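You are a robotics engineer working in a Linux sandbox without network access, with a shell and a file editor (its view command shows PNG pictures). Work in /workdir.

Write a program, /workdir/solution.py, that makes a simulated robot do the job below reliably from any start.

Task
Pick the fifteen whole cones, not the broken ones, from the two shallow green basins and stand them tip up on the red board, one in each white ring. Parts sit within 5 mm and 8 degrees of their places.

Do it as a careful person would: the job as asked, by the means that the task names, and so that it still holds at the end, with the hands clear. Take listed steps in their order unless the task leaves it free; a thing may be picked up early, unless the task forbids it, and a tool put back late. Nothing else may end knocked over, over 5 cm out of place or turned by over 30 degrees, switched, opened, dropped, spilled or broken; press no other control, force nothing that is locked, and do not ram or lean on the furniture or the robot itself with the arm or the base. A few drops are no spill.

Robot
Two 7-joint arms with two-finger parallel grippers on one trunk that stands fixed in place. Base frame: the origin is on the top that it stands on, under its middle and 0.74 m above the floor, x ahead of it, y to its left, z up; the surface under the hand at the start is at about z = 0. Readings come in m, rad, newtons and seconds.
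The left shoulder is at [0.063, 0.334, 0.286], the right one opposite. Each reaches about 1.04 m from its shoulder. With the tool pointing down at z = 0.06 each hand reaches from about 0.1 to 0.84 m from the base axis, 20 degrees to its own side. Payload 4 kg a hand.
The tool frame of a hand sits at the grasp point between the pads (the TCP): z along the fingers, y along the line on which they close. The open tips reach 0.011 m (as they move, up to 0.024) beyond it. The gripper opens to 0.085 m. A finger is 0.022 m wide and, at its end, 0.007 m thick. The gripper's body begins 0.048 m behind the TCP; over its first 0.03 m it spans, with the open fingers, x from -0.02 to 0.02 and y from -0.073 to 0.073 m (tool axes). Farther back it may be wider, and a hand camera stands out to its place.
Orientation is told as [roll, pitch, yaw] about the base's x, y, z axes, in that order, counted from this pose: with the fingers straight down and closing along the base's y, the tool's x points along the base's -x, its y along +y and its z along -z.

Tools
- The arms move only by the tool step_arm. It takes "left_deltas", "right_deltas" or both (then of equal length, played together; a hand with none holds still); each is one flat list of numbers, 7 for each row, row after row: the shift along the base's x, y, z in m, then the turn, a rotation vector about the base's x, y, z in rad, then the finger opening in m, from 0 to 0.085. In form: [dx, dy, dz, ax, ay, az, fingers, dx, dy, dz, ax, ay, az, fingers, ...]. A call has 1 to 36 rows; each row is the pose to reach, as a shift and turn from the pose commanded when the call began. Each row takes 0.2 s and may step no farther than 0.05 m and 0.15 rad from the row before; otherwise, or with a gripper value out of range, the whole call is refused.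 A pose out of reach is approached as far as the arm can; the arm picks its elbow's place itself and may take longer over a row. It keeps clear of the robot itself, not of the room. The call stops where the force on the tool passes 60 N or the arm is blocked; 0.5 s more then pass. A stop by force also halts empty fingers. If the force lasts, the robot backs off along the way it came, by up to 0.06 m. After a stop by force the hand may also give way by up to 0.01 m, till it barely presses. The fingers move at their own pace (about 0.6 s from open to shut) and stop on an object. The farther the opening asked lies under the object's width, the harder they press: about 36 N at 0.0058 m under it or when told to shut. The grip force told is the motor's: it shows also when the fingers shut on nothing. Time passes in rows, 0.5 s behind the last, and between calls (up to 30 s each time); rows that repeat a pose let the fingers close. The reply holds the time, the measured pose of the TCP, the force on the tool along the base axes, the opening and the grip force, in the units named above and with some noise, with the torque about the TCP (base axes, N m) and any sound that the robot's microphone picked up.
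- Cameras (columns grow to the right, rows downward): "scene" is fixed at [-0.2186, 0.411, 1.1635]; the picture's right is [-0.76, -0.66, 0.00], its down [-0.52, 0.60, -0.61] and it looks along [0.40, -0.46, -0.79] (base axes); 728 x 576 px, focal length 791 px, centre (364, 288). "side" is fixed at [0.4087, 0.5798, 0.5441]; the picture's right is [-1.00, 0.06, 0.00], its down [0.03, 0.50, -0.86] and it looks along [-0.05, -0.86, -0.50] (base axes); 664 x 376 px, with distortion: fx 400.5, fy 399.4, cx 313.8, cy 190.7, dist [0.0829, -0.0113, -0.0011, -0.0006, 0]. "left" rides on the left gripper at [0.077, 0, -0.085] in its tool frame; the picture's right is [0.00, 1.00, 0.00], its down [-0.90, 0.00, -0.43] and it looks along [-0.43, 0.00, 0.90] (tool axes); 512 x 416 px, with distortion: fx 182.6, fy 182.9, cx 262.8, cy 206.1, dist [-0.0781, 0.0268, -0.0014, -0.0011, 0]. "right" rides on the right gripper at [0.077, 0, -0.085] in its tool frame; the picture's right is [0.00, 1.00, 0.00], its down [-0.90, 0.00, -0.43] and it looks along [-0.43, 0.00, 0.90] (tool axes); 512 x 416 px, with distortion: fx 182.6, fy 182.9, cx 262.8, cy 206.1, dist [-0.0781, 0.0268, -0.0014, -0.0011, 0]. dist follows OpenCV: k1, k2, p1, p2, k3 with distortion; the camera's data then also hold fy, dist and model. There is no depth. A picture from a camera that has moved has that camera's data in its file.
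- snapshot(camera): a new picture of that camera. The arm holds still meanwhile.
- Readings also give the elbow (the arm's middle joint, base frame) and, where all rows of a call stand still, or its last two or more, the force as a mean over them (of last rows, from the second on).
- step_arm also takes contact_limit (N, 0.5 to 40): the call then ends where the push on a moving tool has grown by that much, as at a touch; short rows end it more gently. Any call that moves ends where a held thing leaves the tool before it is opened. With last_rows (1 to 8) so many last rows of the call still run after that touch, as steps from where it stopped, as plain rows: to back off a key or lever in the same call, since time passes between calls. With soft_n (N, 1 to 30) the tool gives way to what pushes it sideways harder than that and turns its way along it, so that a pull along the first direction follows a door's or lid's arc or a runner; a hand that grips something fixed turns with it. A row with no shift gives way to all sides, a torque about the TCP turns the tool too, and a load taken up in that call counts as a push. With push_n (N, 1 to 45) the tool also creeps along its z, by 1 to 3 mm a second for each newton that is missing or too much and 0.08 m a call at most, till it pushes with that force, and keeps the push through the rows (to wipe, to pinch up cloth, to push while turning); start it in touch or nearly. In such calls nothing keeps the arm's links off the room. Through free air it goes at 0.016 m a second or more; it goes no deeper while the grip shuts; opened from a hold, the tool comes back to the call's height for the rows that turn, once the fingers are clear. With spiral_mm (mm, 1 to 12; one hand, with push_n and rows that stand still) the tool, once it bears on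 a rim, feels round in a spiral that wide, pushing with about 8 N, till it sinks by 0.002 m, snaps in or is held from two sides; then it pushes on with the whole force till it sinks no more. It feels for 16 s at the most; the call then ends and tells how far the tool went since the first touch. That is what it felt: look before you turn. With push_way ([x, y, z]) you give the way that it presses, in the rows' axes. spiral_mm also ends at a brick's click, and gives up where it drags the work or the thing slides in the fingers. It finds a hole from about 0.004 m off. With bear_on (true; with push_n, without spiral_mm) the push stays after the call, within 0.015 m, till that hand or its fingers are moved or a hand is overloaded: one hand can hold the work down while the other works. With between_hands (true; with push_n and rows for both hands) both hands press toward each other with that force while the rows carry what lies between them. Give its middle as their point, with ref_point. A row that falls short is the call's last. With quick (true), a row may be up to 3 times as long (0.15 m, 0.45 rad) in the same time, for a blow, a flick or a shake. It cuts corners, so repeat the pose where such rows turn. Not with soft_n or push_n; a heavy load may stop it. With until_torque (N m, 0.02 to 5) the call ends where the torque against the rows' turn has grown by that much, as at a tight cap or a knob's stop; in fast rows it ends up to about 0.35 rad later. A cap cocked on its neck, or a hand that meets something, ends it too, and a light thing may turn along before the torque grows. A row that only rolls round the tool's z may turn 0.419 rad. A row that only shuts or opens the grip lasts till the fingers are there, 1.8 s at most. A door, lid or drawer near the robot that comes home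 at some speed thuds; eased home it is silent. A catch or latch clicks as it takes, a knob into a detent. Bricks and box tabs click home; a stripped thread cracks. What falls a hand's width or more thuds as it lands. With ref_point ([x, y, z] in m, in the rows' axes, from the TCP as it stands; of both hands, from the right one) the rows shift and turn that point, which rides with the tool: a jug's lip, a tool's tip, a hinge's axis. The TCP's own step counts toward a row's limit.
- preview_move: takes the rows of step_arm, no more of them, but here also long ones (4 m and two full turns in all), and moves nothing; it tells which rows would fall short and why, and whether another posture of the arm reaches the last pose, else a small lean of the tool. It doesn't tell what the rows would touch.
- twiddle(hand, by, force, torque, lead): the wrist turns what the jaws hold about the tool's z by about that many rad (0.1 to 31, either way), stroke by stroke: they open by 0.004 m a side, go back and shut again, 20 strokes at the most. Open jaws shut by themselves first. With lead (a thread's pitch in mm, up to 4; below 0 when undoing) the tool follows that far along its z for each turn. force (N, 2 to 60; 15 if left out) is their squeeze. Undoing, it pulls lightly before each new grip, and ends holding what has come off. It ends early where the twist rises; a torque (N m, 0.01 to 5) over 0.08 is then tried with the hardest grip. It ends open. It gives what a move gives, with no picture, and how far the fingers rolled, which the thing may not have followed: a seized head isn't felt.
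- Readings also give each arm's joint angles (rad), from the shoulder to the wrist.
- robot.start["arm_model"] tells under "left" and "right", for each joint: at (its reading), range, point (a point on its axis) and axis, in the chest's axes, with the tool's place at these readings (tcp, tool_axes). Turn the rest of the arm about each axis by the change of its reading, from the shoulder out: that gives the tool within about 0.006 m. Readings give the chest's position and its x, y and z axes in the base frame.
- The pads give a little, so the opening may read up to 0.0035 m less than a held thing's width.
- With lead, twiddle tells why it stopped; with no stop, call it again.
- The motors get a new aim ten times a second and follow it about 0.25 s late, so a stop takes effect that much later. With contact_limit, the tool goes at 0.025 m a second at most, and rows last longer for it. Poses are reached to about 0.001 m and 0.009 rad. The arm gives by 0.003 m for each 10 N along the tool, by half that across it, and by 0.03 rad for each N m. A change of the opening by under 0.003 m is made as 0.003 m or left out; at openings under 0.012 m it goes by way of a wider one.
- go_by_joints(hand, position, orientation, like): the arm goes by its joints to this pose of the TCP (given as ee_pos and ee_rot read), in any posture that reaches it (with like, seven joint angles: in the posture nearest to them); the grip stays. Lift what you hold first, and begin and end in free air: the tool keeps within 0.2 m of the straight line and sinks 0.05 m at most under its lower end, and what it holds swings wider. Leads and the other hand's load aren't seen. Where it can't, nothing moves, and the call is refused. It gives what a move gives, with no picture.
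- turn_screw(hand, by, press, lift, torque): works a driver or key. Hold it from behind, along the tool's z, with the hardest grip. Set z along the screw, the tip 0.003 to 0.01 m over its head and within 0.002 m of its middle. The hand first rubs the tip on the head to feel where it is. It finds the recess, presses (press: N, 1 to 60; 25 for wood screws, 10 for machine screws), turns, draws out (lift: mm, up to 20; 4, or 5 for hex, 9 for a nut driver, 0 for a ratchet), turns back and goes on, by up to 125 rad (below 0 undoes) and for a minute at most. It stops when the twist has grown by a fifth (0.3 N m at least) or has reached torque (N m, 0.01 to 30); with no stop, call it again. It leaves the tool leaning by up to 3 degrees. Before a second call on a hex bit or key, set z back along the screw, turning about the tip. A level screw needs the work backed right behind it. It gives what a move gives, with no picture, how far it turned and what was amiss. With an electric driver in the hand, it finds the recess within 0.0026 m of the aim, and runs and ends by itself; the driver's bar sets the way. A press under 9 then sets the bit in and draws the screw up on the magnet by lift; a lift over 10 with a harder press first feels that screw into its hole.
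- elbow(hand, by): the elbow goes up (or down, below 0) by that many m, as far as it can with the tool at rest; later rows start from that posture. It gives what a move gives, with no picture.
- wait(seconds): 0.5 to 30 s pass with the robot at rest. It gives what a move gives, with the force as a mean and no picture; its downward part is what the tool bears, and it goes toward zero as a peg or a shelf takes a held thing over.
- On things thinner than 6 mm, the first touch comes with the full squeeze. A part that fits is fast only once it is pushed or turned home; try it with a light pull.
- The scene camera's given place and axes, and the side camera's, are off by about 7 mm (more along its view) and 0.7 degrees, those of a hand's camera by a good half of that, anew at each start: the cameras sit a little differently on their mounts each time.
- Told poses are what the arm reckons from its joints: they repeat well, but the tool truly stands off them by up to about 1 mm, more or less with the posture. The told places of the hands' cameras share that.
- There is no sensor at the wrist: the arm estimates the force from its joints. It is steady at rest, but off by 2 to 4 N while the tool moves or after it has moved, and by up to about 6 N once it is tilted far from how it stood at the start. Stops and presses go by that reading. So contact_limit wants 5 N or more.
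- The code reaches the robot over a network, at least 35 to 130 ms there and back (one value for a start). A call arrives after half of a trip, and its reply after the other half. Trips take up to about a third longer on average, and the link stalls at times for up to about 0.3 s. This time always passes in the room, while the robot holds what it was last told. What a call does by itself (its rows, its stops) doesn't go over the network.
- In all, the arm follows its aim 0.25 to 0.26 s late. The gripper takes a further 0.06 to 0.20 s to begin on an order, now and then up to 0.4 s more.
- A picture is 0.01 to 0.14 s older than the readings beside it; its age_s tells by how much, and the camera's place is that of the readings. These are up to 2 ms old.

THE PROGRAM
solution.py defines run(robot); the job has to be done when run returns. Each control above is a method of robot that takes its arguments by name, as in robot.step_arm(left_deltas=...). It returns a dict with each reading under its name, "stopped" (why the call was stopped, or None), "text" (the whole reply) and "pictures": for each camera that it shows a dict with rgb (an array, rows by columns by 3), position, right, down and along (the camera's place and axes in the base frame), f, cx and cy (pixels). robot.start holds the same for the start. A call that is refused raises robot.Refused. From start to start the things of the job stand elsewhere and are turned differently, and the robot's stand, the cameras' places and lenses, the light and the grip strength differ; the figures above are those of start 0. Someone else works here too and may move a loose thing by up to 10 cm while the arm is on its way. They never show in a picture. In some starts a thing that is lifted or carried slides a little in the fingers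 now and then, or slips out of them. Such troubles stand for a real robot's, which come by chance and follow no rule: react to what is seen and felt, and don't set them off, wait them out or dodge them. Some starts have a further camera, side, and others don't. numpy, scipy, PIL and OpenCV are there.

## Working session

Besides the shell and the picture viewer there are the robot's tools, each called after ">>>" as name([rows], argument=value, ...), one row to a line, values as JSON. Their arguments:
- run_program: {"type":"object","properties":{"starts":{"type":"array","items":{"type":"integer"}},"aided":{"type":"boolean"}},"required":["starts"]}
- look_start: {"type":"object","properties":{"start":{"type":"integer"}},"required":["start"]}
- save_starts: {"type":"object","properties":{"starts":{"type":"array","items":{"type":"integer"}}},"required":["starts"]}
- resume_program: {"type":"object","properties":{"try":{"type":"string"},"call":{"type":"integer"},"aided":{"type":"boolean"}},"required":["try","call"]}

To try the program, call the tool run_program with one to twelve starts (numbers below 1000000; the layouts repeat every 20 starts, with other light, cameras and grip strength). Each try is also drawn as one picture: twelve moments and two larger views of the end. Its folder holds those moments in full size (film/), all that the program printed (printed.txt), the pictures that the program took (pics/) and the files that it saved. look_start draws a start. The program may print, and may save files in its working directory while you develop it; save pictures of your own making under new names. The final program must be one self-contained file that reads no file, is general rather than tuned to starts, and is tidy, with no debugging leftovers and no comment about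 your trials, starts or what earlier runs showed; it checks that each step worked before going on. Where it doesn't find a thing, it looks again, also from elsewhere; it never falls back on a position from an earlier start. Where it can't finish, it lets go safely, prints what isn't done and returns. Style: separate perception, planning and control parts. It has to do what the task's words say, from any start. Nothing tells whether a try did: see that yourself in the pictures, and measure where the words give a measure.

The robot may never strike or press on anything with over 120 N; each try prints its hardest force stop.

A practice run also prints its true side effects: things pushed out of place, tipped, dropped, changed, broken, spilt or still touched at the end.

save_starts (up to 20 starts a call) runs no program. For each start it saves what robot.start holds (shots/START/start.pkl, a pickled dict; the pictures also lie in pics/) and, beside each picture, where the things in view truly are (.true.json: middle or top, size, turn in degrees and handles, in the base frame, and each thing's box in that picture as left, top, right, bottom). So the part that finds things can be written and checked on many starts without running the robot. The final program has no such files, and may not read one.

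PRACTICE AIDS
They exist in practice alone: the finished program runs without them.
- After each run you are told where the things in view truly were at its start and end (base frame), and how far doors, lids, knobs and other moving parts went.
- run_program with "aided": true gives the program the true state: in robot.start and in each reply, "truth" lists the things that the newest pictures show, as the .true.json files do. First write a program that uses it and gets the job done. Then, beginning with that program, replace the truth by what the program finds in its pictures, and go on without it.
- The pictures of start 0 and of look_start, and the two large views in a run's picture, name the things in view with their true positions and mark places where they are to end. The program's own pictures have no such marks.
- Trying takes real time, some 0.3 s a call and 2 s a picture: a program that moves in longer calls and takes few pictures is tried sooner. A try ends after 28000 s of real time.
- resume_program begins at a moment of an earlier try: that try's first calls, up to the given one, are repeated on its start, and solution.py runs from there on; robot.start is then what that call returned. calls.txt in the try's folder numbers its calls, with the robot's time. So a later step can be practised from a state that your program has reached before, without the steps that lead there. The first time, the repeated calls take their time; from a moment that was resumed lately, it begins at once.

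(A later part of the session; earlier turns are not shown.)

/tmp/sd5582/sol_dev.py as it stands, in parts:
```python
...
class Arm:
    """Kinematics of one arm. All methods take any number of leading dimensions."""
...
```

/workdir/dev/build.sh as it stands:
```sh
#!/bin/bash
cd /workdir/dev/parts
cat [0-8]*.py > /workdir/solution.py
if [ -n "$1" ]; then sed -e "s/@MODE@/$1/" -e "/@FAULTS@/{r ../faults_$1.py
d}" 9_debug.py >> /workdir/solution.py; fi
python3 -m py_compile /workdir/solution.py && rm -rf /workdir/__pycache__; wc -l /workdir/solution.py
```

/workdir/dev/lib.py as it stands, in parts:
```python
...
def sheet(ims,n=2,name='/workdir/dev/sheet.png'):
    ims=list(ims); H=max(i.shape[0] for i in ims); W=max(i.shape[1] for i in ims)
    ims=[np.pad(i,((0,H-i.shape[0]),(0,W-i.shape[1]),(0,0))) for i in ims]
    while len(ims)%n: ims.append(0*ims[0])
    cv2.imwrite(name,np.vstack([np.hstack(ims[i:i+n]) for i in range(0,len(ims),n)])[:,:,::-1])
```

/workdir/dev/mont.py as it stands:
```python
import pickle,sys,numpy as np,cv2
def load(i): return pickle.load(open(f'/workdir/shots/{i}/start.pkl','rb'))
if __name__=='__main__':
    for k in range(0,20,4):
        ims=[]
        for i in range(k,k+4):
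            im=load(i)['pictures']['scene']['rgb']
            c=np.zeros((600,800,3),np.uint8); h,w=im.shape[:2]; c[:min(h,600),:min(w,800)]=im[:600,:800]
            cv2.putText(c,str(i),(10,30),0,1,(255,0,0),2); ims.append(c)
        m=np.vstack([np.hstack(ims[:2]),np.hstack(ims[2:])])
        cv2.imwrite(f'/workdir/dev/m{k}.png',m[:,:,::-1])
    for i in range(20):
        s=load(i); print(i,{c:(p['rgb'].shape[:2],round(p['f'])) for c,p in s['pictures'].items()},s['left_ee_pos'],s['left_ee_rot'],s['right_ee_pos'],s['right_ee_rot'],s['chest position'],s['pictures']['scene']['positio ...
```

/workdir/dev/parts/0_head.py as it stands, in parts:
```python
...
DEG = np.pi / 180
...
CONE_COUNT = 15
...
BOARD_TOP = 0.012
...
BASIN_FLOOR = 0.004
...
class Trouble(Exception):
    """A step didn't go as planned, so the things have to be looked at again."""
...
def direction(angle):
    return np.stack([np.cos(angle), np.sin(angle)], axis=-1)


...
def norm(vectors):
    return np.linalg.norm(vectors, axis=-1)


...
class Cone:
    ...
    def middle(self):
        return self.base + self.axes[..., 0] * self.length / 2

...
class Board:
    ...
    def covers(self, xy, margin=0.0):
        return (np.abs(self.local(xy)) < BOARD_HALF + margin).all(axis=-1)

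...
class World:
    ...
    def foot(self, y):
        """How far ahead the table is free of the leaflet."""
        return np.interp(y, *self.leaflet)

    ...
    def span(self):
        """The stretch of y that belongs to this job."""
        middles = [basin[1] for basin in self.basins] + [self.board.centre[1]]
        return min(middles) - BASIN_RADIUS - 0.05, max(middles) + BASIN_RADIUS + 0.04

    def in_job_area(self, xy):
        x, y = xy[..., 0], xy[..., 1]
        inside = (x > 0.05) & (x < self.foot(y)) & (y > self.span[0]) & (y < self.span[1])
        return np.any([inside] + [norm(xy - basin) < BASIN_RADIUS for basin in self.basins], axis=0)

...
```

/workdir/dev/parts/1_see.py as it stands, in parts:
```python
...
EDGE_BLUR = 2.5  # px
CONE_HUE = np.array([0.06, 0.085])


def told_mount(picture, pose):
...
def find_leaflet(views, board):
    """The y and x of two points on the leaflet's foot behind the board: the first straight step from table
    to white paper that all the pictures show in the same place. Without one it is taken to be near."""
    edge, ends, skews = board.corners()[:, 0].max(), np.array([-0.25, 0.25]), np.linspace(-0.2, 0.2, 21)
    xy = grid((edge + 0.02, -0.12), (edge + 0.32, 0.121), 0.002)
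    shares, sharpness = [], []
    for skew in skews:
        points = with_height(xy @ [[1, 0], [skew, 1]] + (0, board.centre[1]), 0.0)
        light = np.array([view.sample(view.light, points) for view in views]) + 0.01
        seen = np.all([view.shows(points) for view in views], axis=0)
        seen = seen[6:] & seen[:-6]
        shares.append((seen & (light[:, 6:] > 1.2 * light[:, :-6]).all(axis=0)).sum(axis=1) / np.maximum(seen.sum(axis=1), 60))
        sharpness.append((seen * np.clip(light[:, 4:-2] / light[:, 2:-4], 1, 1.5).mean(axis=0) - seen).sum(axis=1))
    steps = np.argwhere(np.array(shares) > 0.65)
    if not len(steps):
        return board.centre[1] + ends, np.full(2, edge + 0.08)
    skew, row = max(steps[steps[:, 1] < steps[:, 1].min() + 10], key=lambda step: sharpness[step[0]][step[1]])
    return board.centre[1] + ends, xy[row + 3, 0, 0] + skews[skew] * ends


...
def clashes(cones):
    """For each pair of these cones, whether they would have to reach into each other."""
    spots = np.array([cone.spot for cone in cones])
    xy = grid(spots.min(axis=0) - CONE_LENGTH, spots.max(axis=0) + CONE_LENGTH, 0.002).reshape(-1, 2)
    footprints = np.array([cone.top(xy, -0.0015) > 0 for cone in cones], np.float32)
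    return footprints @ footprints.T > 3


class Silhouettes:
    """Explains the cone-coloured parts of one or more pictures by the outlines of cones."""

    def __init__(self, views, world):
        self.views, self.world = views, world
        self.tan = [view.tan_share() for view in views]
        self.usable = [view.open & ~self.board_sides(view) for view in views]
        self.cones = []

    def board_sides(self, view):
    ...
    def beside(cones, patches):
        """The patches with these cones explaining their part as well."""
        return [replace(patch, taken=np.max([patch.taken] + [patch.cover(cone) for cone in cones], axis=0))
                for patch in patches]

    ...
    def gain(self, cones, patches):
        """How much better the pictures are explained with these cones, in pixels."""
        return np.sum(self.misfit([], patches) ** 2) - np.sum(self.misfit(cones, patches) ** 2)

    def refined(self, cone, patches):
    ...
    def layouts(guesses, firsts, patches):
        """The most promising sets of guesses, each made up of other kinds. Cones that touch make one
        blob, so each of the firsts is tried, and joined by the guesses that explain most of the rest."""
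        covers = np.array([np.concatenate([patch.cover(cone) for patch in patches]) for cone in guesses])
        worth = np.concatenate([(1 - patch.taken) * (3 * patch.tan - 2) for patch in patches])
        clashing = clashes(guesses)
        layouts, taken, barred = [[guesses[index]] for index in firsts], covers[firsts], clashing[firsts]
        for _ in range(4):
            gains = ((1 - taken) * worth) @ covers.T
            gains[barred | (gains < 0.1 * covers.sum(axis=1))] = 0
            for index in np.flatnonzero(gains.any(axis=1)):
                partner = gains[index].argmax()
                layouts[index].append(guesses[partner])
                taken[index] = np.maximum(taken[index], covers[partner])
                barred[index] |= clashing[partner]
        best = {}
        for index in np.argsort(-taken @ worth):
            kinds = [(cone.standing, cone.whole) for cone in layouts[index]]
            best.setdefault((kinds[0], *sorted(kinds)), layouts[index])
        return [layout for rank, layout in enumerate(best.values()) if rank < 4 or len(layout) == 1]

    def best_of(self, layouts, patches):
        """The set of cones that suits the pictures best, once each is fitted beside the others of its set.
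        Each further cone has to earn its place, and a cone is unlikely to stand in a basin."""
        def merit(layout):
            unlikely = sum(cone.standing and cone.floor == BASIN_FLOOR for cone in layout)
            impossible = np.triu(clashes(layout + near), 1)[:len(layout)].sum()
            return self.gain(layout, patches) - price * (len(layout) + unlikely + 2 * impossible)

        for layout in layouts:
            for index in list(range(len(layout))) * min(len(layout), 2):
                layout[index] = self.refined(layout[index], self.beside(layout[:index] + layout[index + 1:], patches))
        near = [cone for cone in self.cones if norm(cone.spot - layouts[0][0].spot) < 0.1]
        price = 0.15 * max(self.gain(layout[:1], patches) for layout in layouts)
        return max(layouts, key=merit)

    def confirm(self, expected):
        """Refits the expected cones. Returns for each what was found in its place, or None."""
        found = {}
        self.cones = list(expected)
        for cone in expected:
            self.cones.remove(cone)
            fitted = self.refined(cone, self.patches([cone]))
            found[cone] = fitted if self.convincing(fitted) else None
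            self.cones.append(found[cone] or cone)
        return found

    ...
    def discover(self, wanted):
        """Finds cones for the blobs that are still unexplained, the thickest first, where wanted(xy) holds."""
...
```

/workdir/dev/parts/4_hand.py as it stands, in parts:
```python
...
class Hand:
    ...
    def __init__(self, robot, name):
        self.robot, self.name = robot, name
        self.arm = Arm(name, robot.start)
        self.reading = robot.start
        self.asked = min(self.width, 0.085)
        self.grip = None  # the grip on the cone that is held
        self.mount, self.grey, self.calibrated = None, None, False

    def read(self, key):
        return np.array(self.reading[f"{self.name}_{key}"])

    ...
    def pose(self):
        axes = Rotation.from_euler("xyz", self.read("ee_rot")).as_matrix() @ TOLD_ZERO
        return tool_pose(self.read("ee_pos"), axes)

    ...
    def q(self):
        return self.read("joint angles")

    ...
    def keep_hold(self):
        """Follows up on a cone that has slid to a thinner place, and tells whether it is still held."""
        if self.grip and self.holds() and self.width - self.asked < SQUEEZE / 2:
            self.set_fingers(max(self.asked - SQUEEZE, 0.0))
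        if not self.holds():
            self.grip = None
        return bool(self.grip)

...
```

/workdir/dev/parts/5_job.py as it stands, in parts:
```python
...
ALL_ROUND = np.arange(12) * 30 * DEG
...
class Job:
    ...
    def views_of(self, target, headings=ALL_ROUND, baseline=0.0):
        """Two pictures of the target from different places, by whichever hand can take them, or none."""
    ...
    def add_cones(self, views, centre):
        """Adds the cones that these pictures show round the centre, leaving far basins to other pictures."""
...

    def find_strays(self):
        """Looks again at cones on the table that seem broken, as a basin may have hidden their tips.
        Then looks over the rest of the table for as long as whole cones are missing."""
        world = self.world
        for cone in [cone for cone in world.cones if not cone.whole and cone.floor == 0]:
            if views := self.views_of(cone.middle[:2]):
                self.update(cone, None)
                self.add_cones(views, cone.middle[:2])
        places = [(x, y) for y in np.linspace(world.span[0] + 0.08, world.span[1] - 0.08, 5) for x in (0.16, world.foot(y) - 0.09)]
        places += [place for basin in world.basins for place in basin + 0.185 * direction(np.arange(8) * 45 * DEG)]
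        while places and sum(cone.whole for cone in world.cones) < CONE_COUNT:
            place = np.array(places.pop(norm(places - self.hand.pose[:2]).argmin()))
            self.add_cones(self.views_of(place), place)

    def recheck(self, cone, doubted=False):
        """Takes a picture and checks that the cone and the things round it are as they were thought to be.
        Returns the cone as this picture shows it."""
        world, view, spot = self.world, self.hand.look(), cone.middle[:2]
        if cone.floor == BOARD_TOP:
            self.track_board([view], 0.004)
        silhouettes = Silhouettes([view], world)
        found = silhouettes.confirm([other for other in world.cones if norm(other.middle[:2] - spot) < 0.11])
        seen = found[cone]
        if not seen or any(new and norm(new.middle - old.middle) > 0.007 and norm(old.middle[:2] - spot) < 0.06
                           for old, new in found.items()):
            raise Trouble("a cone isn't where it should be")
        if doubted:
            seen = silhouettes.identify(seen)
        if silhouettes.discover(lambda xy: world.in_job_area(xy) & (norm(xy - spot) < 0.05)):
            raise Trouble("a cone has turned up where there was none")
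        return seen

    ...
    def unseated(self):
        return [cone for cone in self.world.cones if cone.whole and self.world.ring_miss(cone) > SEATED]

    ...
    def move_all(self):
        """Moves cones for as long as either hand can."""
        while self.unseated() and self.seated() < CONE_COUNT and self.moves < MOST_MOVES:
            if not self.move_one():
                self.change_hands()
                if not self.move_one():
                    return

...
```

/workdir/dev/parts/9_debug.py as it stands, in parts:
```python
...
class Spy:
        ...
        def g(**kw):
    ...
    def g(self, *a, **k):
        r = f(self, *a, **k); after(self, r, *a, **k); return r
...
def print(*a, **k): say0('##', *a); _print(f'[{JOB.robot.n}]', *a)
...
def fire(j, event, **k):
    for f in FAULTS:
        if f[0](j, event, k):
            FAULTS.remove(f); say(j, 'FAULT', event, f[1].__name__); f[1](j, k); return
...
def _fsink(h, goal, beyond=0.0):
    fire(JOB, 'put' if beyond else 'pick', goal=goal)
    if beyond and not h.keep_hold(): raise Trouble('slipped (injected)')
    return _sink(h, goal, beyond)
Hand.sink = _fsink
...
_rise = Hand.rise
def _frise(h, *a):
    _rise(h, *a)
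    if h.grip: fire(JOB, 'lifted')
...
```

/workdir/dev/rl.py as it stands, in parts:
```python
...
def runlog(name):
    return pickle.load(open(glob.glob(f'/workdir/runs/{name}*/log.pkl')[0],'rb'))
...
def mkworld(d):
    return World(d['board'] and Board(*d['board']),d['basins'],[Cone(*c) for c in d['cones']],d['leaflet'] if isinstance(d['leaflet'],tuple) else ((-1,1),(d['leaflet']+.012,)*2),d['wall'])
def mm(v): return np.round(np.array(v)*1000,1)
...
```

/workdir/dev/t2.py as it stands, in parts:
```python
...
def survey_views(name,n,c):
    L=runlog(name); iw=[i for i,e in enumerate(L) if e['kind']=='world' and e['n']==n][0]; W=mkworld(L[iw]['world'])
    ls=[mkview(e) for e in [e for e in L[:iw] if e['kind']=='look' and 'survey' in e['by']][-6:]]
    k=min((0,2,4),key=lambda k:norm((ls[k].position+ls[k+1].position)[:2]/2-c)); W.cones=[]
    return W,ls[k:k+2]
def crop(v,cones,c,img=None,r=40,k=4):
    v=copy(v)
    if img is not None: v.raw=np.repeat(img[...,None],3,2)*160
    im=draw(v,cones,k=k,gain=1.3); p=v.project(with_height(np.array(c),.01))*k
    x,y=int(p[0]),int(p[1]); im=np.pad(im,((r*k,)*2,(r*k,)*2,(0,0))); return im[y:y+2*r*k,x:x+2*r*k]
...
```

```bash
cd /workdir; python3 - <<'E'
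import re
p='dev/parts/9_debug.py'; s=open(p).read()
s=s.replace("""    fire(JOB, 'put' if beyond else 'pick', goal=goal)
    if beyond and not h.keep_hold(): raise Trouble('slipped (injected)')
""","""    put = bool(beyond and h.grip)
    fire(JOB, 'put' if put else 'pick', goal=goal)
    if put and not h.keep_hold(): raise Trouble('slipped (injected)')
""")
s=s.replace("""def _frise(h, *a):
    _rise(h, *a)""","""def _frise(h, *a, **k):
    _rise(h, *a, **k)""")
open(p,'w').write(s)
p='dev/parts/1_see.py'; s=open(p).read()
s=s.replace("xy[row + 3, 0, 0] + skews[skew] * ends","xy[row + 1, 0, 0] + skews[skew] * ends")
open(p,'w').write(s)
p='dev/parts/4_hand.py'; s=open(p).read()
s=s.replace("        self.grip = None\n\n\n    def let_go","        self.grip = None\n\n    def let_go")
open(p,'w').write(s)
E
cat dev/t_see.py; cat dev/t_plan.py; cat dev/rl.py; cat dev/lib.py; cat dev/st.py; ls runs | tail -40
```

```text
# replay perception of all logged surveys against the truth and the logged result
from rl import *
import sys,time
def kind(c): return 'S' if c.standing else 'w' if c.whole else 'b'
def errs(cones,T):
    out=[]
    for t in T:
        c=min(cones,key=lambda c:norm(c.middle-t['centre'])); k='b' if t['name'][0]=='b' else 'S' if t['tilt']<30 else 'w'
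        d=norm(c.middle[:2]-t['centre'][:2])
        if d>.004 or k!=kind(c): out.append(f"{k}{mm(t['centre'][:2]).astype(int)}>{kind(c)}{d*1000:.0f}")
    return out
for d in sorted(sum((glob.glob(f'/workdir/runs/{a}*/log.pkl') for a in sys.argv[1:]),[])):
    name=d.split('/')[-2]; L=pickle.load(open(d,'rb')); tt=[]; n=0
    for iw in [i for i,e in enumerate(L) if e['kind']=='world']:
        if os.environ.get('ONLY') and str(L[iw]['n']) not in os.environ['ONLY'].split(): continue
        W=mkworld(L[iw]['world']); old=W.cones; W.cones=[]
        ls=[e for e in L[:iw] if e['kind']=='look' and 'survey' in e['by'] and 'views_of' in e['by']][-6:]
        J=Job.__new__(Job); J.world=W; t=time.time()
        for k in (0,2,4):
            vs=[mkview(e) for e in ls[k:k+2]]
            mid=np.mean([v.on_plane(v.project(v.tcp+v.tool@[.065,0,.195]),0) for v in vs],0)
            c=W.board.centre if k==0 else min(W.basins,key=lambda b:norm(b-mid))
            J.add_cones(vs,c)
        tt.append(time.time()-t); n+=1
        T=list({tuple(np.round(t['centre'],3)):t for e in ls for t in e['truth'] if t['name'] in('whole cone','broken cone')}.values())
        cnt=lambda C:(sum(c.whole for c in C),sum(not c.whole for c in C))
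        a,b=errs(old,T),errs(W.cones,T)
        if a or b or cnt(W.cones)!=(15,3): print(name,L[iw]['n'],'old',cnt(old),*a,'| new',cnt(W.cones),*b,flush=True)
    print(name,n,'surveys',round(np.mean(tt),1),round(max(tt),1),flush=True)
from rl import *
from mont import load
import time,sys,os
def sim(name,verbose=False,W=None):
    L=runlog(name); e=[e for e in L if e['kind']=='world'][0]; W=W or mkworld(e['world']); s=load(int(name.split('start')[1])%20)
    arms={h:Arm(h,s) for h in('left','right')}; q=dict(e['q']); hand=e['hand']; out=[]; vias=0
    def planner():
        o='left' if hand=='right' else 'right'
        return Planner(arms[hand],q[hand],W,arms[o].balls(q[o]))
    def go(routes):
        t=0
        for p,qq in routes[0]: t+=.5+2.9*np.abs(qq-q[hand]).max(); q[hand]=qq
        return t
    J=Job.__new__(Job); J.world=W; J.failures=[]; J.shuffles=0; T=0; swapped=False; tmax=0
    while J.unseated():
        t0=time.time(); P=planner(); done=False
        for cone,fam,ring in J.options():
            r=next(P.picks(cone,fam,ring),None)
            if r:
                g,route=r; T+=go(route); W.cones.remove(cone); n1=len(route[0])
                r=next(planner().places(g,ring,Clearance(W)),None)
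                if not r: out.append('NOPLACE'); return out
                tgt,route=r; T+=go(route); W.cones.append(tgt); done=True
                out.append({'ra':'R','st':'.' if ring else 'X','sh':'T','cr':'C'}[getattr(fam,'__name__','st')[:2]].replace('.',{0:'.',10:'1',20:'2',28:'3'}[abs(getattr(fam,'keywords',{}).get('lean',0))]))
                J.shuffles=0 if g.upright else J.shuffles+(cone.floor==0) 
                if verbose: print(hand,out[-1],mm(cone.spot),(g.pose[3:]/DEG).round(),round(g.cost,2),'->',mm(tgt.spot),(route[0][-1][0][3:]/DEG).round(),n1,len(route[0]),q[hand].round(1),round(time.time()-t0,1))
                break
        tmax=max(tmax,time.time()-t0)
        if done: swapped=False
        else:
            if swapped: out.append(f'STUCK {[(mm(c.spot),round(c.yaw/DEG),c.standing) for c in J.unseated()]}'); break
            go(next(planner().rests())[1]); hand='left' if hand=='right' else 'right'; swapped=True; J.shuffles=0; out.append('|'+hand[0])
        if len(out)>int(os.environ.get('N',70)): break
    return ''.join(out).replace('TR.','.'),round(T),round(tmax,1)
if __name__=='__main__':
    for n in sys.argv[1:]: t=time.time(); print(n,sim(n,len(sys.argv)==2),round(time.time()-t),flush=True)
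from lib import *
import pickle,glob
def runlog(name):
    return pickle.load(open(glob.glob(f'/workdir/runs/{name}*/log.pkl')[0],'rb'))
def mkview(e,mount=None,grey=None):
    p=dict(e['pic']); p['rgb']=cv2.imdecode(p['rgb'],1)
    return View(p,e['pose'],e['width'],e['mount'] if mount is None else mount,e['grey'] if grey is None else grey,e.get('load'))
def mkworld(d):
    return World(d['board'] and Board(*d['board']),d['basins'],[Cone(*c) for c in d['cones']],d['leaflet'] if isinstance(d['leaflet'],tuple) else ((-1,1),(d['leaflet']+.012,)*2),d['wall'])
def mm(v): return np.round(np.array(v)*1000,1)
def remount(L):
    """recalibrate old logs with the new View"""
    ls=[e for e in L if e['kind']=='look']
    for h in ('right','left'):
        cal=[e for e in ls if e['hand']==h and 'calibrate' in e['by']][:5]
        if not cal: continue
        m0=told_mount(cal[0]['pic'],cal[0]['pose']); g=[e for e in ls if e['hand']==h][-1]['grey']
        b,m=fit_mount([mkview(e,m0,g) for e in cal],m0)
        for e in ls:
            if e['hand']==h: e['mount']=m
        if h=='right': board=b
    return board
import glob,sys
src=''.join(open(f).read() for f in sorted(glob.glob('/workdir/dev/parts/[0-8]*.py')))
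import os
os.makedirs(f'/tmp/sd{os.getpid()}',exist_ok=True); open(f'/tmp/sd{os.getpid()}/sol_dev.py','w').write(src)
sys.path.insert(0,f'/tmp/sd{os.getpid()}')
from sol_dev import *
def rpose(r,h): return tool_pose(np.array(r[h+'_ee_pos']),Rotation.from_euler('xyz',r[h+'_ee_rot']).as_matrix()@TOLD_ZERO)
def draw(view,cones=(),board=None,basins=(),k=2,gain=1.0):
    im=cv2.resize(np.clip(view.raw*gain,0,255).astype(np.uint8),None,fx=k,fy=k,interpolation=cv2.INTER_CUBIC)
    P=lambda X:((view.project(X)+.5)*k*16-8).round().astype(np.int32)
    for c in cones:
        cv2.polylines(im,[cv2.convexHull(P(c.hull()))],True,(0,255,255) if c.standing else (255,255,0) if c.whole else (255,0,0),1,cv2.LINE_AA,4)
    circ=direction(np.arange(60)*6*DEG)
    if board:
        for r in board.rings: cv2.polylines(im,[P(with_height(r+RING_RADIUS*circ,BOARD_TOP))],True,(0,128,255),1,cv2.LINE_AA,4)
    for b in basins: cv2.polylines(im,[P(with_height(b+BASIN_RADIUS*circ,BASIN_HEIGHT))],True,(255,0,255),1,cv2.LINE_AA,4)
    return im
def sheet(ims,n=2,name='/workdir/dev/sheet.png'):
    ims=list(ims); H=max(i.shape[0] for i in ims); W=max(i.shape[1] for i in ims)
    ims=[np.pad(i,((0,H-i.shape[0]),(0,W-i.shape[1]),(0,0))) for i in ims]
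    while len(ims)%n: ims.append(0*ims[0])
    cv2.imwrite(name,np.vstack([np.hstack(ims[i:i+n]) for i in range(0,len(ims),n)])[:,:,::-1])
import re,sys,glob,numpy as np
for d in sorted(sum((glob.glob(f'/workdir/runs/{a}*/trace.txt') for a in sys.argv[1:]),[])):
    T=open(d).read().split('\n'); name=d.split('/')[-2]
    seq='';W={k:[] for k in 'TRS'};dn={k:[] for k in 'TRS'};dw={k:[] for k in 'TRS'};miss=[];k=None;ref=0
    for l in T:
        if ' pick ' in l:
            k=l.split(' pick ')[1][0]; seq+=k; w=float(l.split(' w ')[1].split()[1]); W[k].append(w)
        elif '   down' in l: dn[k].append(float(l.split(' w ')[0].split()[-1])); dw[k].append(float(l.split(' w ')[1].split()[0])-w)
        elif '   miss' in l: miss.append(float(l.split('miss')[1].split()[0]))
        elif 'HAND' in l: seq+='|'+l.split()[-1][0]
        elif 'Looking' in l: seq+='!'
        elif 'survey' in l: seq+='@'
        elif 'refused' in l: ref+=1
    r=lambda v:(min(v),max(v)) if v else None
    print(name,seq.replace('TRS','.'),'ref',ref,'miss',r(miss),'wR',r(W['R']),'dw',[round(min(dw[k]+[0]),1) for k in 'TRS'],'down',[r(dn[k]) for k in 'TRS'])
008_start28
008_start29
009_start0
010_start0
010_start28
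011_start0
012_start30
012_start31
012_start32
012_start33
012_start34
012_start35
012_start36
012_start37
012_start38
012_start39
012_start41
012_start42
013_start30
013_start41
014_start31
014_start32
014_start33
014_start34
014_start35
014_start36
014_start37
014_start38
014_start39
014_start42
014_start43
014_start44
015_start52
015_start55
016_start45
016_start46
017_start47
017_start48
017_start49
017_start60
```

```bash
cd /workdir/dev; export OMP_NUM_THREADS=1 OPENBLAS_NUM_THREADS=1; (timeout 560 python3 t_see.py 017_start47 017_start48 016 > o1.txt 2>&1 &) ; timeout 560 python3 t_see.py 017_start49 017_start60 015 > o2.txt 2>&1; sleep 15; cut -c1-260 o1.txt o2.txt
```

```text
016_start45 126 old (15, 4) w[364  29]>b3 w[358  64]>w6 | new (15, 3)
016_start45 257 old (15, 4) w[364  29]>b2 w[358  64]>w5 | new (15, 3)
016_start45 328 old (15, 4) w[364  29]>b2 w[358  64]>w5 w[448 -32]>w5 | new (15, 3) w[448 -32]>w4
016_start45 478 old (14, 4) w[363  27]>b3 S[ 365 -244]>w15 w[358  64]>w6 S[ 385 -259]>w10 | new (15, 3)
016_start45 539 old (13, 3) w[ 446 -347]>w7 S[ 365 -244]>w15 w[358  64]>w21 S[ 385 -259]>w10 w[448 -32]>w103 | new (14, 3) w[448 -32]>w103
016_start45 558 old (14, 3) w[ 446 -347]>w7 S[ 365 -244]>w15 S[ 385 -259]>w10 | new (14, 4) w[363  27]>b6
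016_start45 12 surveys 8.5 13.5
016_start46 516 old (14, 3) S[ 364 -345]>w15 S[ 385 -360]>w11 | new (15, 3)
016_start46 586 old (14, 3) S[ 366 -346]>w14 S[ 385 -360]>w10 | new (15, 3)
016_start46 10 surveys 9.6 13.0
017_start47 341 old (14, 4) w[ 420 -100]>b6 S[ 385 -260]>w14 | new (14, 3) w[ 402 -278]>w6 w[ 420 -100]>w162 S[ 385 -260]>w13
015_start52 2 surveys 8.0 12.7
015_start55 2 surveys 9.1 13.9
017_start49 184 old (15, 3) w[ 314 -585]>w6 | new (15, 3) w[ 314 -585]>w6
017_start49 408 old (13, 3) S[ 385 -330]>w9 S[ 404 -337]>w11 w[ 314 -585]>b80 | new (14, 3) w[ 314 -585]>b80
017_start49 463 old (13, 3) S[ 385 -330]>w9 S[ 404 -337]>w11 w[ 314 -585]>b80 | new (14, 3) w[ 314 -585]>b80
017_start49 530 old (14, 3) w[ 314 -585]>b80 | new (14, 3) w[ 314 -585]>b80
017_start49 665 old (13, 3) S[ 345 -449]>w20 w[ 314 -585]>b80 S[ 345 -491]>w13 | new (14, 3) w[ 345 -468]>w4 S[ 345 -449]>w14 w[ 314 -585]>b80
017_start49 732 old (13, 4) w[ 474 -253]>b5 w[ 314 -585]>b80 | new (13, 3) w[ 474 -253]>S118 w[ 314 -585]>b80
017_start49 816 old (13, 3) w[ 474 -253]>S116 w[ 314 -585]>w73 S[ 380 -569]>w14 | new (13, 3) w[ 474 -253]>S116 w[ 314 -585]>w73 S[ 380 -569]>w14
017_start49 931 old (14, 3) w[ 314 -585]>S68 | new (14, 3) w[ 314 -585]>S68
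017_start49 15 surveys 8.5 13.4
017_start60 105 old (14, 3) w[ 495 -367]>S113 | new (14, 3) w[ 495 -367]>S113
017_start60 555 old (14, 4) w[ 461 -402]>b9 | new (15, 3) w[ 461 -402]>w5
017_start60 581 old (14, 3) w[ 461 -402]>S97 | new (14, 3) w[ 461 -402]>S97
017_start60 696 old (14, 3) w[ 461 -402]>w85 | new (14, 3) w[ 461 -402]>w85
017_start60 759 old (15, 3) w[ 419 -332]>w5 | new (14, 5) w[ 419 -332]>b5
017_start60 774 old (14, 3) S[ 386 -340]>w13 w[ 419 -332]>w21 w[ 461 -402]>w72 | new (13, 5) w[ 419 -332]>b4 w[ 461 -402]>b74
017_start60 846 old (15, 4) S[ 461 -154]>b5 w[ 419 -332]>w7 | new (13, 6) S[ 461 -154]>b5 w[ 419 -332]>b4
017_start60 16 surveys 7.9 13.8
```

```bash
cd /workdir/dev; cat t2.py; sleep 120; cut -c1-260 o1.txt | tail -n +10
```

```text
from rl import *
def survey_views(name,n,c):
    L=runlog(name); iw=[i for i,e in enumerate(L) if e['kind']=='world' and e['n']==n][0]; W=mkworld(L[iw]['world'])
    ls=[mkview(e) for e in [e for e in L[:iw] if e['kind']=='look' and 'survey' in e['by']][-6:]]
    k=min((0,2,4),key=lambda k:norm((ls[k].position+ls[k+1].position)[:2]/2-c)); W.cones=[]
    return W,ls[k:k+2]
def crop(v,cones,c,img=None,r=40,k=4):
    v=copy(v)
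    if img is not None: v.raw=np.repeat(img[...,None],3,2)*160
    im=draw(v,cones,k=k,gain=1.3); p=v.project(with_height(np.array(c),.01))*k
    x,y=int(p[0]),int(p[1]); im=np.pad(im,((r*k,)*2,(r*k,)*2,(0,0))); return im[y:y+2*r*k,x:x+2*r*k]
if __name__=='__main__':
  ims=[]
  for name,n,c in (('016_start46',29,(.28,-.62)),('016_start46',516,(.365,-.35)),('016_start45',1021,(.448,-.032))):
    W,vs=survey_views(name,n,c); S=Silhouettes(vs,W)
    f=S.best_of
    def spy(layouts,patches):
        r=f(layouts,patches); print([(''.join('S' if c.standing else 'w' if c.whole else 'b' for c in l),round(S.gain(l,patches))) for l in layouts]); return r
    S.best_of=spy
    C=S.discover(lambda xy:norm(xy-c)<.04); print()
    for v,t in zip(vs,S.tan): ims+=[crop(v,[],c),crop(v,C,c,t)]
  sheet(ims,4)
016_start46 10 surveys 9.6 13.0
017_start47 341 old (14, 4) w[ 420 -100]>b6 S[ 385 -260]>w14 | new (14, 3) w[ 402 -278]>w6 w[ 420 -100]>w162 S[ 385 -260]>w13
017_start47 578 old (14, 3) w[ 420 -100]>w65 | new (14, 3) w[ 420 -100]>w65
017_start47 18 surveys 9.7 12.4
017_start48 131 old (14, 3) w[370 -88]>w12 w[ 373 -118]>w19 | new (15, 3)
```

```bash
cd /workdir/dev; export OMP_NUM_THREADS=1; cat > t1.py <<'E'
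from t2 import *
ims=[]
for name,n,c in (('017_start60',759,(.419,-.332)),('017_start60',846,(.461,-.154)),('017_start49',816,(.38,-.569)),('017_start47',341,(.39,-.27)),('016_start45',558,(.363,.035))):
    W,vs=survey_views(name,n,c); S=Silhouettes(vs,W)
    f=S.best_of
    def spy(layouts,patches):
        r=f(layouts,patches); print([(''.join('S' if c.standing else 'w' if c.whole else 'b' for c in l),round(S.gain(l,patches))) for l in layouts]); return r
    S.best_of=spy
    C=S.discover(lambda xy:(norm(xy-c)<.06)&W.in_job_area(xy)); print()
    for v,t in zip(vs,S.tan): ims+=[crop(v,[],c,r=34),crop(v,C,c,t,r=34)]
sheet(ims,4)
E
python3 t1.py
```

```text
[('wbbS', 2026), ('bwSb', 2045), ('wwS', 1897), ('SwbS', 1975)]
[('S', 489), ('w', 343), ('SS', 512)]
[('S', 354), ('w', 168)]
[('S', 603), ('w', 998), ('b', 862)]

[('w', 422), ('b', 315), ('bb', 459), ('Sb', 442), ('S', 233)]
[('S', 91), ('b', 92), ('w', 91)]

[('S', 456), ('w', 459), ('b', 455), ('SS', 466)]

[('wSS', 1358), ('wwS', 1398), ('SwS', 1228), ('SwSS', 1408)]

[('wb', 893), ('bbb', 934), ('bwb', 979), ('bbS', 890), ('w', 521)]
[('S', 30), ('w', 19), ('b', 29)]
```

View /workdir/dev/sheet.png

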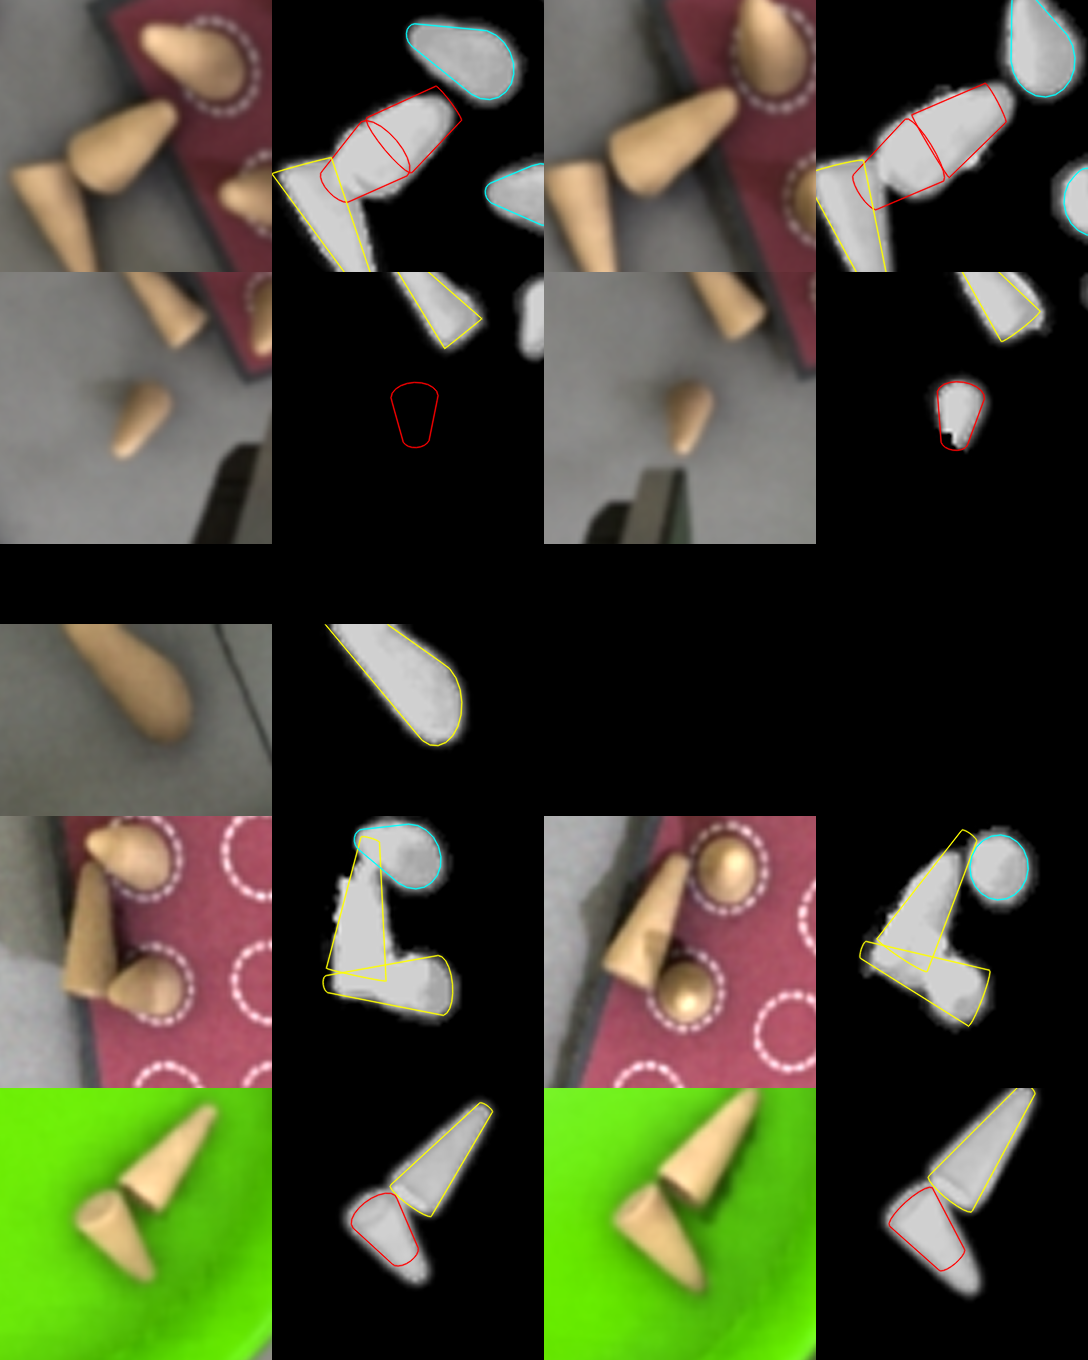

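```bash
cd /workdir/dev; export OMP_NUM_THREADS=1; python3 - <<'E'
p='parts/1_see.py'; s=open(p).read()
s=s.replace('''class Silhouettes:
''','''def oddness(cones):
    """How much a set of cones has to explain to be believed. Each has to earn its place, and more so
    if it stands in a basin, lies on the board, or is a broken one outside the basins."""
    return sum(1 + (cone.floor == (BASIN_FLOOR if cone.standing else BOARD_TOP))
               + (not cone.whole and cone.floor != BASIN_FLOOR) for cone in cones)


class Silhouettes:
''')
s=s.replace('''        best = {}
        for index in np.argsort(-taken @ worth):
''','''        best, price = {}, CONE_PRICE * (covers[firsts] @ worth).max()
        for index in np.argsort(price * np.array([oddness(layout) for layout in layouts]) - taken @ worth):
''')
s=s.replace('''        """The set of cones that suits the pictures best, once each is fitted beside the others of its set.
        Each further cone has to earn its place, and a cone is unlikely to stand in a basin."""
        def merit(layout):
            unlikely = sum(cone.standing and cone.floor == BASIN_FLOOR for cone in layout)
            impossible = np.triu(clashes(layout + near), 1)[:len(layout)].sum()
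            return self.gain(layout, patches) - price * (len(layout) + unlikely + 2 * impossible)
''','''        """The set of cones that suits the pictures best, once each is fitted beside the others of its set."""
        def merit(layout):
            impossible = np.triu(clashes(layout + near), 1)[:len(layout)].sum()
            return self.gain(layout, patches) - price * (oddness(layout) + 2 * impossible)
''')
s=s.replace("price = 0.15 * max(self.gain","price = CONE_PRICE * max(self.gain")
s=s.replace("CONE_HUE = np.array([0.06, 0.085])\n","CONE_HUE = np.array([0.06, 0.085])\nCONE_PRICE = 0.15  # share of one cone's pixels that each further cone has to explain\n")
open(p,'w').write(s)
p='parts/5_job.py'; s=open(p).read()
a=s.index("    def find_strays"); b=s.index("    def recheck")
s=s[:a]+'''    def find_strays(self):
        """Looks from straight above at each cone on the bare table, as a basin may have hidden a part of it,
        and over the rest of the table for as long as whole cones are missing."""
        world, looked_at = self.world, []
        rows = np.linspace(world.span[0] + 0.08, world.span[1] - 0.08, 5)
        places = [np.array([x, y]) for y in rows for x in (0.16, world.foot(y) - 0.09)]
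        places += [place for basin in world.basins for place in basin + 0.185 * direction(ALL_ROUND[::2])]
        while True:
            strays = [cone.middle[:2] for cone in world.cones if cone.floor == 0]
            targets = [spot for spot in strays if all(norm(spot - place) > 0.04 for place in looked_at)]
            if not targets and sum(cone.whole for cone in world.cones) < CONE_COUNT:
                targets = places
            if not targets:
                return
            place = targets.pop(norm(targets - self.hand.pose[:2]).argmin())
            looked_at.append(place)
            if views := self.views_of(place):
                world.cones = [cone for cone in world.cones if cone.floor != 0 or norm(cone.middle[:2] - place) > 0.04]
                self.add_cones(views, place)

'''+s[b:]
s=s.replace("basin + 0.185 * direction(ALL_ROUND[::2])","basin + 0.185 * direction(np.arange(8) * 45 * DEG)")
open(p,'w').write(s)
E
python3 t1.py
```

```text
[('wwS', 1897), ('bwS', 1752), ('wwSS', 1953), ('SwbS', 1975)]
[('S', 489), ('w', 375), ('SS', 512)]
[('S', 354), ('w', 168)]
[('S', 603), ('w', 998), ('b', 862)]

[('w', 422), ('b', 315), ('S', 233), ('Sb', 442)]
[('S', 91), ('w', 91), ('b', 92)]

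[('S', 456), ('w', 459), ('b', 455), ('SS', 466)]

[('wSS', 1358), ('wwS', 1398), ('SwS', 1228), ('ww', 1159)]

[('wb', 893), ('bb', 786), ('bbb', 934), ('bwb', 979), ('w', 521)]
[('S', 30), ('w', 19), ('b', 29)]
```

View /workdir/dev/sheet.png

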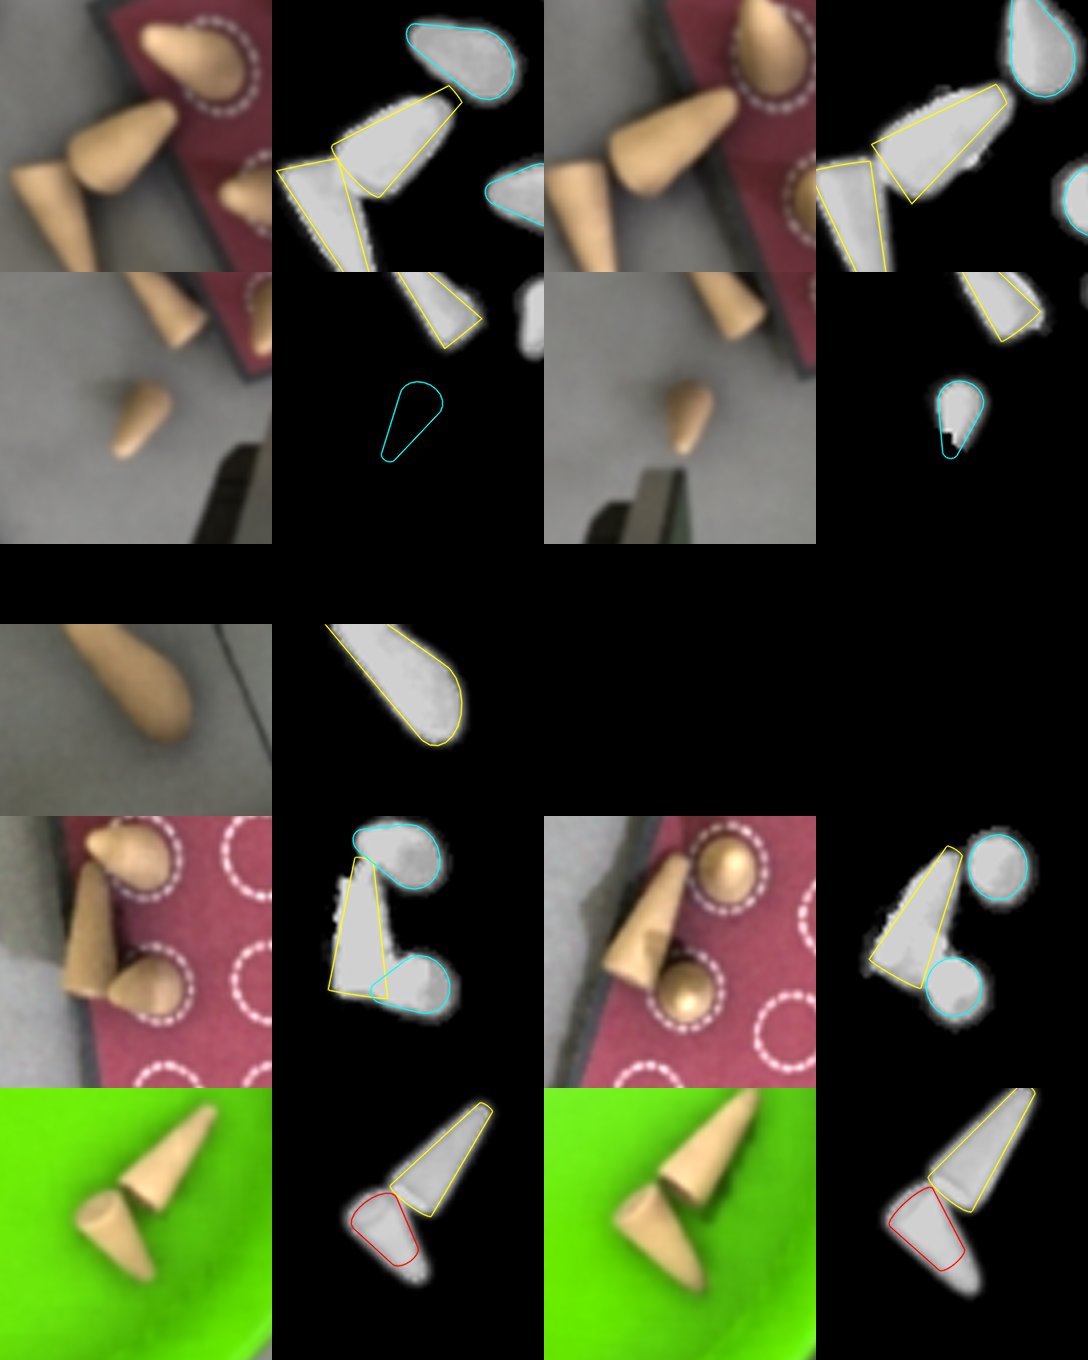

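```bash
cd /workdir/dev; export OMP_NUM_THREADS=1; python3 - <<'E'
p='parts/1_see.py'; s=open(p).read()
a=s.index("    def best_of"); b=s.index("    def confirm")
s=s[:a]+'''    def fitted(self, layout, patches):
        """The cones of a set, each fitted beside the others."""
        layout = list(layout)
        for index in list(range(len(layout))) * min(len(layout), 2):
            layout[index] = self.refined(layout[index], self.beside(layout[:index] + layout[index + 1:], patches))
        return layout

    def best_of(self, layouts, patches):
        """The set of cones that suits the pictures best once fitted. Its lying ones are tried at the other length too."""
        def merit(layout):
            impossible = np.triu(clashes(layout + near), 1)[:len(layout)].sum()
            return self.gain(layout, patches) - price * (oddness(layout) + 2 * impossible)

        layouts = [self.fitted(layout, patches) for layout in layouts]
        near = [cone for cone in self.cones if norm(cone.spot - layouts[0][0].spot) < 0.1]
        price = CONE_PRICE * max(self.gain(layout[:1], patches) for layout in layouts)
        best = max(layouts, key=merit)
        for index in [index for index, cone in enumerate(best) if not cone.standing and len(best) > 1]:
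            other = best[:index] + [replace(best[index], whole=not best[index].whole)] + best[index + 1:]
            best = max(best, self.fitted(other, patches), key=merit)
        return best

'''+s[b:]
open(p,'w').write(s)
E
(timeout 570 python3 t_see.py 017_start47 016_start45 014_start31 014_start32 014_start33 014_start34 > o1.txt 2>&1 &) ; timeout 570 python3 t_see.py 017_start49 017_start60 014_start35 014_start36 014_start37 014_start38 014_start39 > o2.txt 2>&1; sleep 5; cat o1.txt o2.txt | sed -e 's/ old.*|//' | cut -c1-200
```

```text
014_start31 1 surveys 21.5 21.5
014_start32 4 surveys 8.9 18.6
014_start33 2 surveys 8.1 12.9
014_start34 391 new (15, 3) w[ 140 -561]>w4
014_start34 692 new (15, 3)
014_start34 4 surveys 7.0 14.4
016_start45 126 new (15, 3)
016_start45 257 new (15, 3)
016_start45 328 new (15, 3) w[448 -32]>w4
016_start45 478 new (15, 3)
016_start45 539 new (14, 3) w[448 -32]>w103
016_start45 558 new (15, 3)
016_start45 12 surveys 8.2 13.2
017_start47 341 new (14, 3) w[ 420 -100]>S163
017_start47 578 new (14, 3) w[ 420 -100]>w65
017_start47 18 surveys 8.9 11.4

017_start48 747 new (15, 3)
017_start48 805 new (15, 3) S[ 151 -584]>w14
017_start48 828 new (15, 2)
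014_start35 1515 new (12, 3) S[ 400 -540]>w80 w[ 180 -260]>S116 S[ 440 -599]>w16 S[ 420 -481]>S95
014_start35 1536 new (15, 3) S[ 440 -599]>w15
014_start35 1598 new (14, 3) S[ 420 -481]>S64
014_start35 4 surveys 10.0 18.0
014_start36 2 surveys 7.4 11.5
014_start37 2 surveys 8.4 13.4
014_start38 4 surveys 6.8 13.9
014_start39 3 surveys 9.7 15.3
017_start49 184 new (15, 3) w[ 314 -585]>w6
017_start49 408 new (14, 3) w[ 314 -585]>b80
017_start49 463 new (14, 3) w[ 314 -585]>b80
017_start49 530 new (14, 3) w[ 314 -585]>b80
017_start49 665 new (14, 3) w[ 314 -585]>b80
017_start49 732 new (13, 3) w[ 474 -253]>S118 w[ 314 -585]>b80
017_start49 816 new (13, 3) w[ 474 -253]>S116 w[ 314 -585]>w73 S[ 380 -569]>w14
017_start49 931 new (14, 3) w[ 314 -585]>S68
017_start49 15 surveys 8.1 12.6
017_start60 105 new (14, 3) w[ 495 -367]>S113
017_start60 555 new (15, 3) w[ 461 -402]>w5
017_start60 581 new (14, 3) w[ 461 -402]>S97
017_start60 696 new (14, 3) w[ 461 -402]>w85
017_start60 759 new (15, 3)
017_start60 774 new (14, 3) w[ 461 -402]>w79
017_start60 846 new (15, 3)
017_start60 16 surveys 7.3 13.3
```

```bash
cd /workdir/dev; grep -n "def fitted\|def oddness\|def best_of\|def find_strays" parts/*.py; pgrep -af t_see; cat o1.txt | tr -d '\0' | sed -e 's/ old.*|//' | cut -c1-160 | tail -8
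```

```text
parts/1_see.py:273:def oddness(cones):
parts/1_see.py:377:    def fitted(self, layout, patches):
parts/1_see.py:384:    def best_of(self, layouts, patches):
parts/5_job.py:159:    def find_strays(self):
016_start45 12 surveys 8.2 13.2
017_start47 341 new (14, 3) w[ 420 -100]>S163
017_start47 578 new (14, 3) w[ 420 -100]>w65
017_start47 18 surveys 8.9 11.4
017_start48 697 new (15, 3)
017_start48 747 new (15, 3)
017_start48 805 new (15, 3) S[ 151 -584]>w14
017_start48 828 new (15, 2)
```

```bash
cd /workdir/dev; cat > t_plan.py <<'E'
from rl import *
from mont import load
import time,sys,os
class FakeHand:
    def __init__(s,name,start,q): s.name=name; s.arm=Arm(name,start); s.q=q; s.grip=None; s.asked=.03; s.calibrated=True
    pose=property(lambda s:s.arm.pose(s.q))
    def follow(s,route): s.q=route[-1][1]; return len(route)
    def rise(s,*a,**k): pass
    def set_fingers(s,o): pass
    def keep_hold(s): return bool(s.grip)
    def sink(s,*a,**k): return 0
    def close_on(s,g): s.grip=g; OUT.append('S' if g.cone.standing else 'R' if g.upright else 'T'); V and print(s.name,OUT[-1],mm(g.cone.spot),round(g.cone.yaw/DEG),(g.pose[3:]/DEG).round(),round(g.cost,2))
    def release(s): s.grip=None
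    def look(s): return None
    def roll(s,st): OUT.append('o'); V and print(s.name,'roll',mm(st.cone.spot),round(st.cone.yaw/DEG),(st.pose[3:]/DEG).round(),'->',mm(st.result.spot),round(st.cost,2))
class SimJob(Job):
    def __init__(s,start,q,hand,W):
        s.hand,s.idle=(FakeHand(h,start,q[h]) for h in (hand,'left' if hand=='right' else 'right'))
        s.world=W; s.failures=[]; s.located=True; s.shuffles=s.moves=s.surveys=0
    def recheck(s,c,doubted=False): return copy(c)
    def track_board(s,*a): pass
    def change_hands(s): Job.change_hands(s); OUT.append('|'+s.hand.name[0])
OUT=[];V=False
def sim(name,verbose=False,W=None,k=0,n=None):
    global V; V=verbose; OUT.clear()
    L=runlog(name); E=[e for e in L if e['kind']=='world']; e=[e for e in E if e['n']==n][0] if n else E[k]
    W=W or mkworld(e['world']); J=SimJob(load(int(name.split('start')[1])%20),e['q'],e['hand'],W)
    J.move_all()
    return ''.join(OUT).replace('TRS','.'),[(mm(c.spot).tolist(),round(c.yaw/DEG),c.standing,c.floor) for c in J.unseated()]
if __name__=='__main__':
    for n in sys.argv[2:]: t=time.time(); print(n,sim(n,len(sys.argv)==3,k=int(sys.argv[1])),round(time.time()-t),flush=True)
E
export OMP_NUM_THREADS=1; (timeout 500 python3 t_plan.py -1 017_start47 017_start48 016_start45 > o1.txt 2>&1 &); timeout 500 python3 t_plan.py -1 017_start49 017_start60 > o2.txt 2>&1; sleep 20; cat o1.txt o2.txt
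```

```text
017_start47 ('o.o.|roo.', []) 15
017_start48 ('.', []) 2
016_start45 ('.', []) 2
017_start49 ('oo.o.o.o.', []) 20
017_start60 ('o.', []) 4
```

```bash
cd /workdir; dev/build.sh full
```

```text
1797 /workdir/solution.py
```

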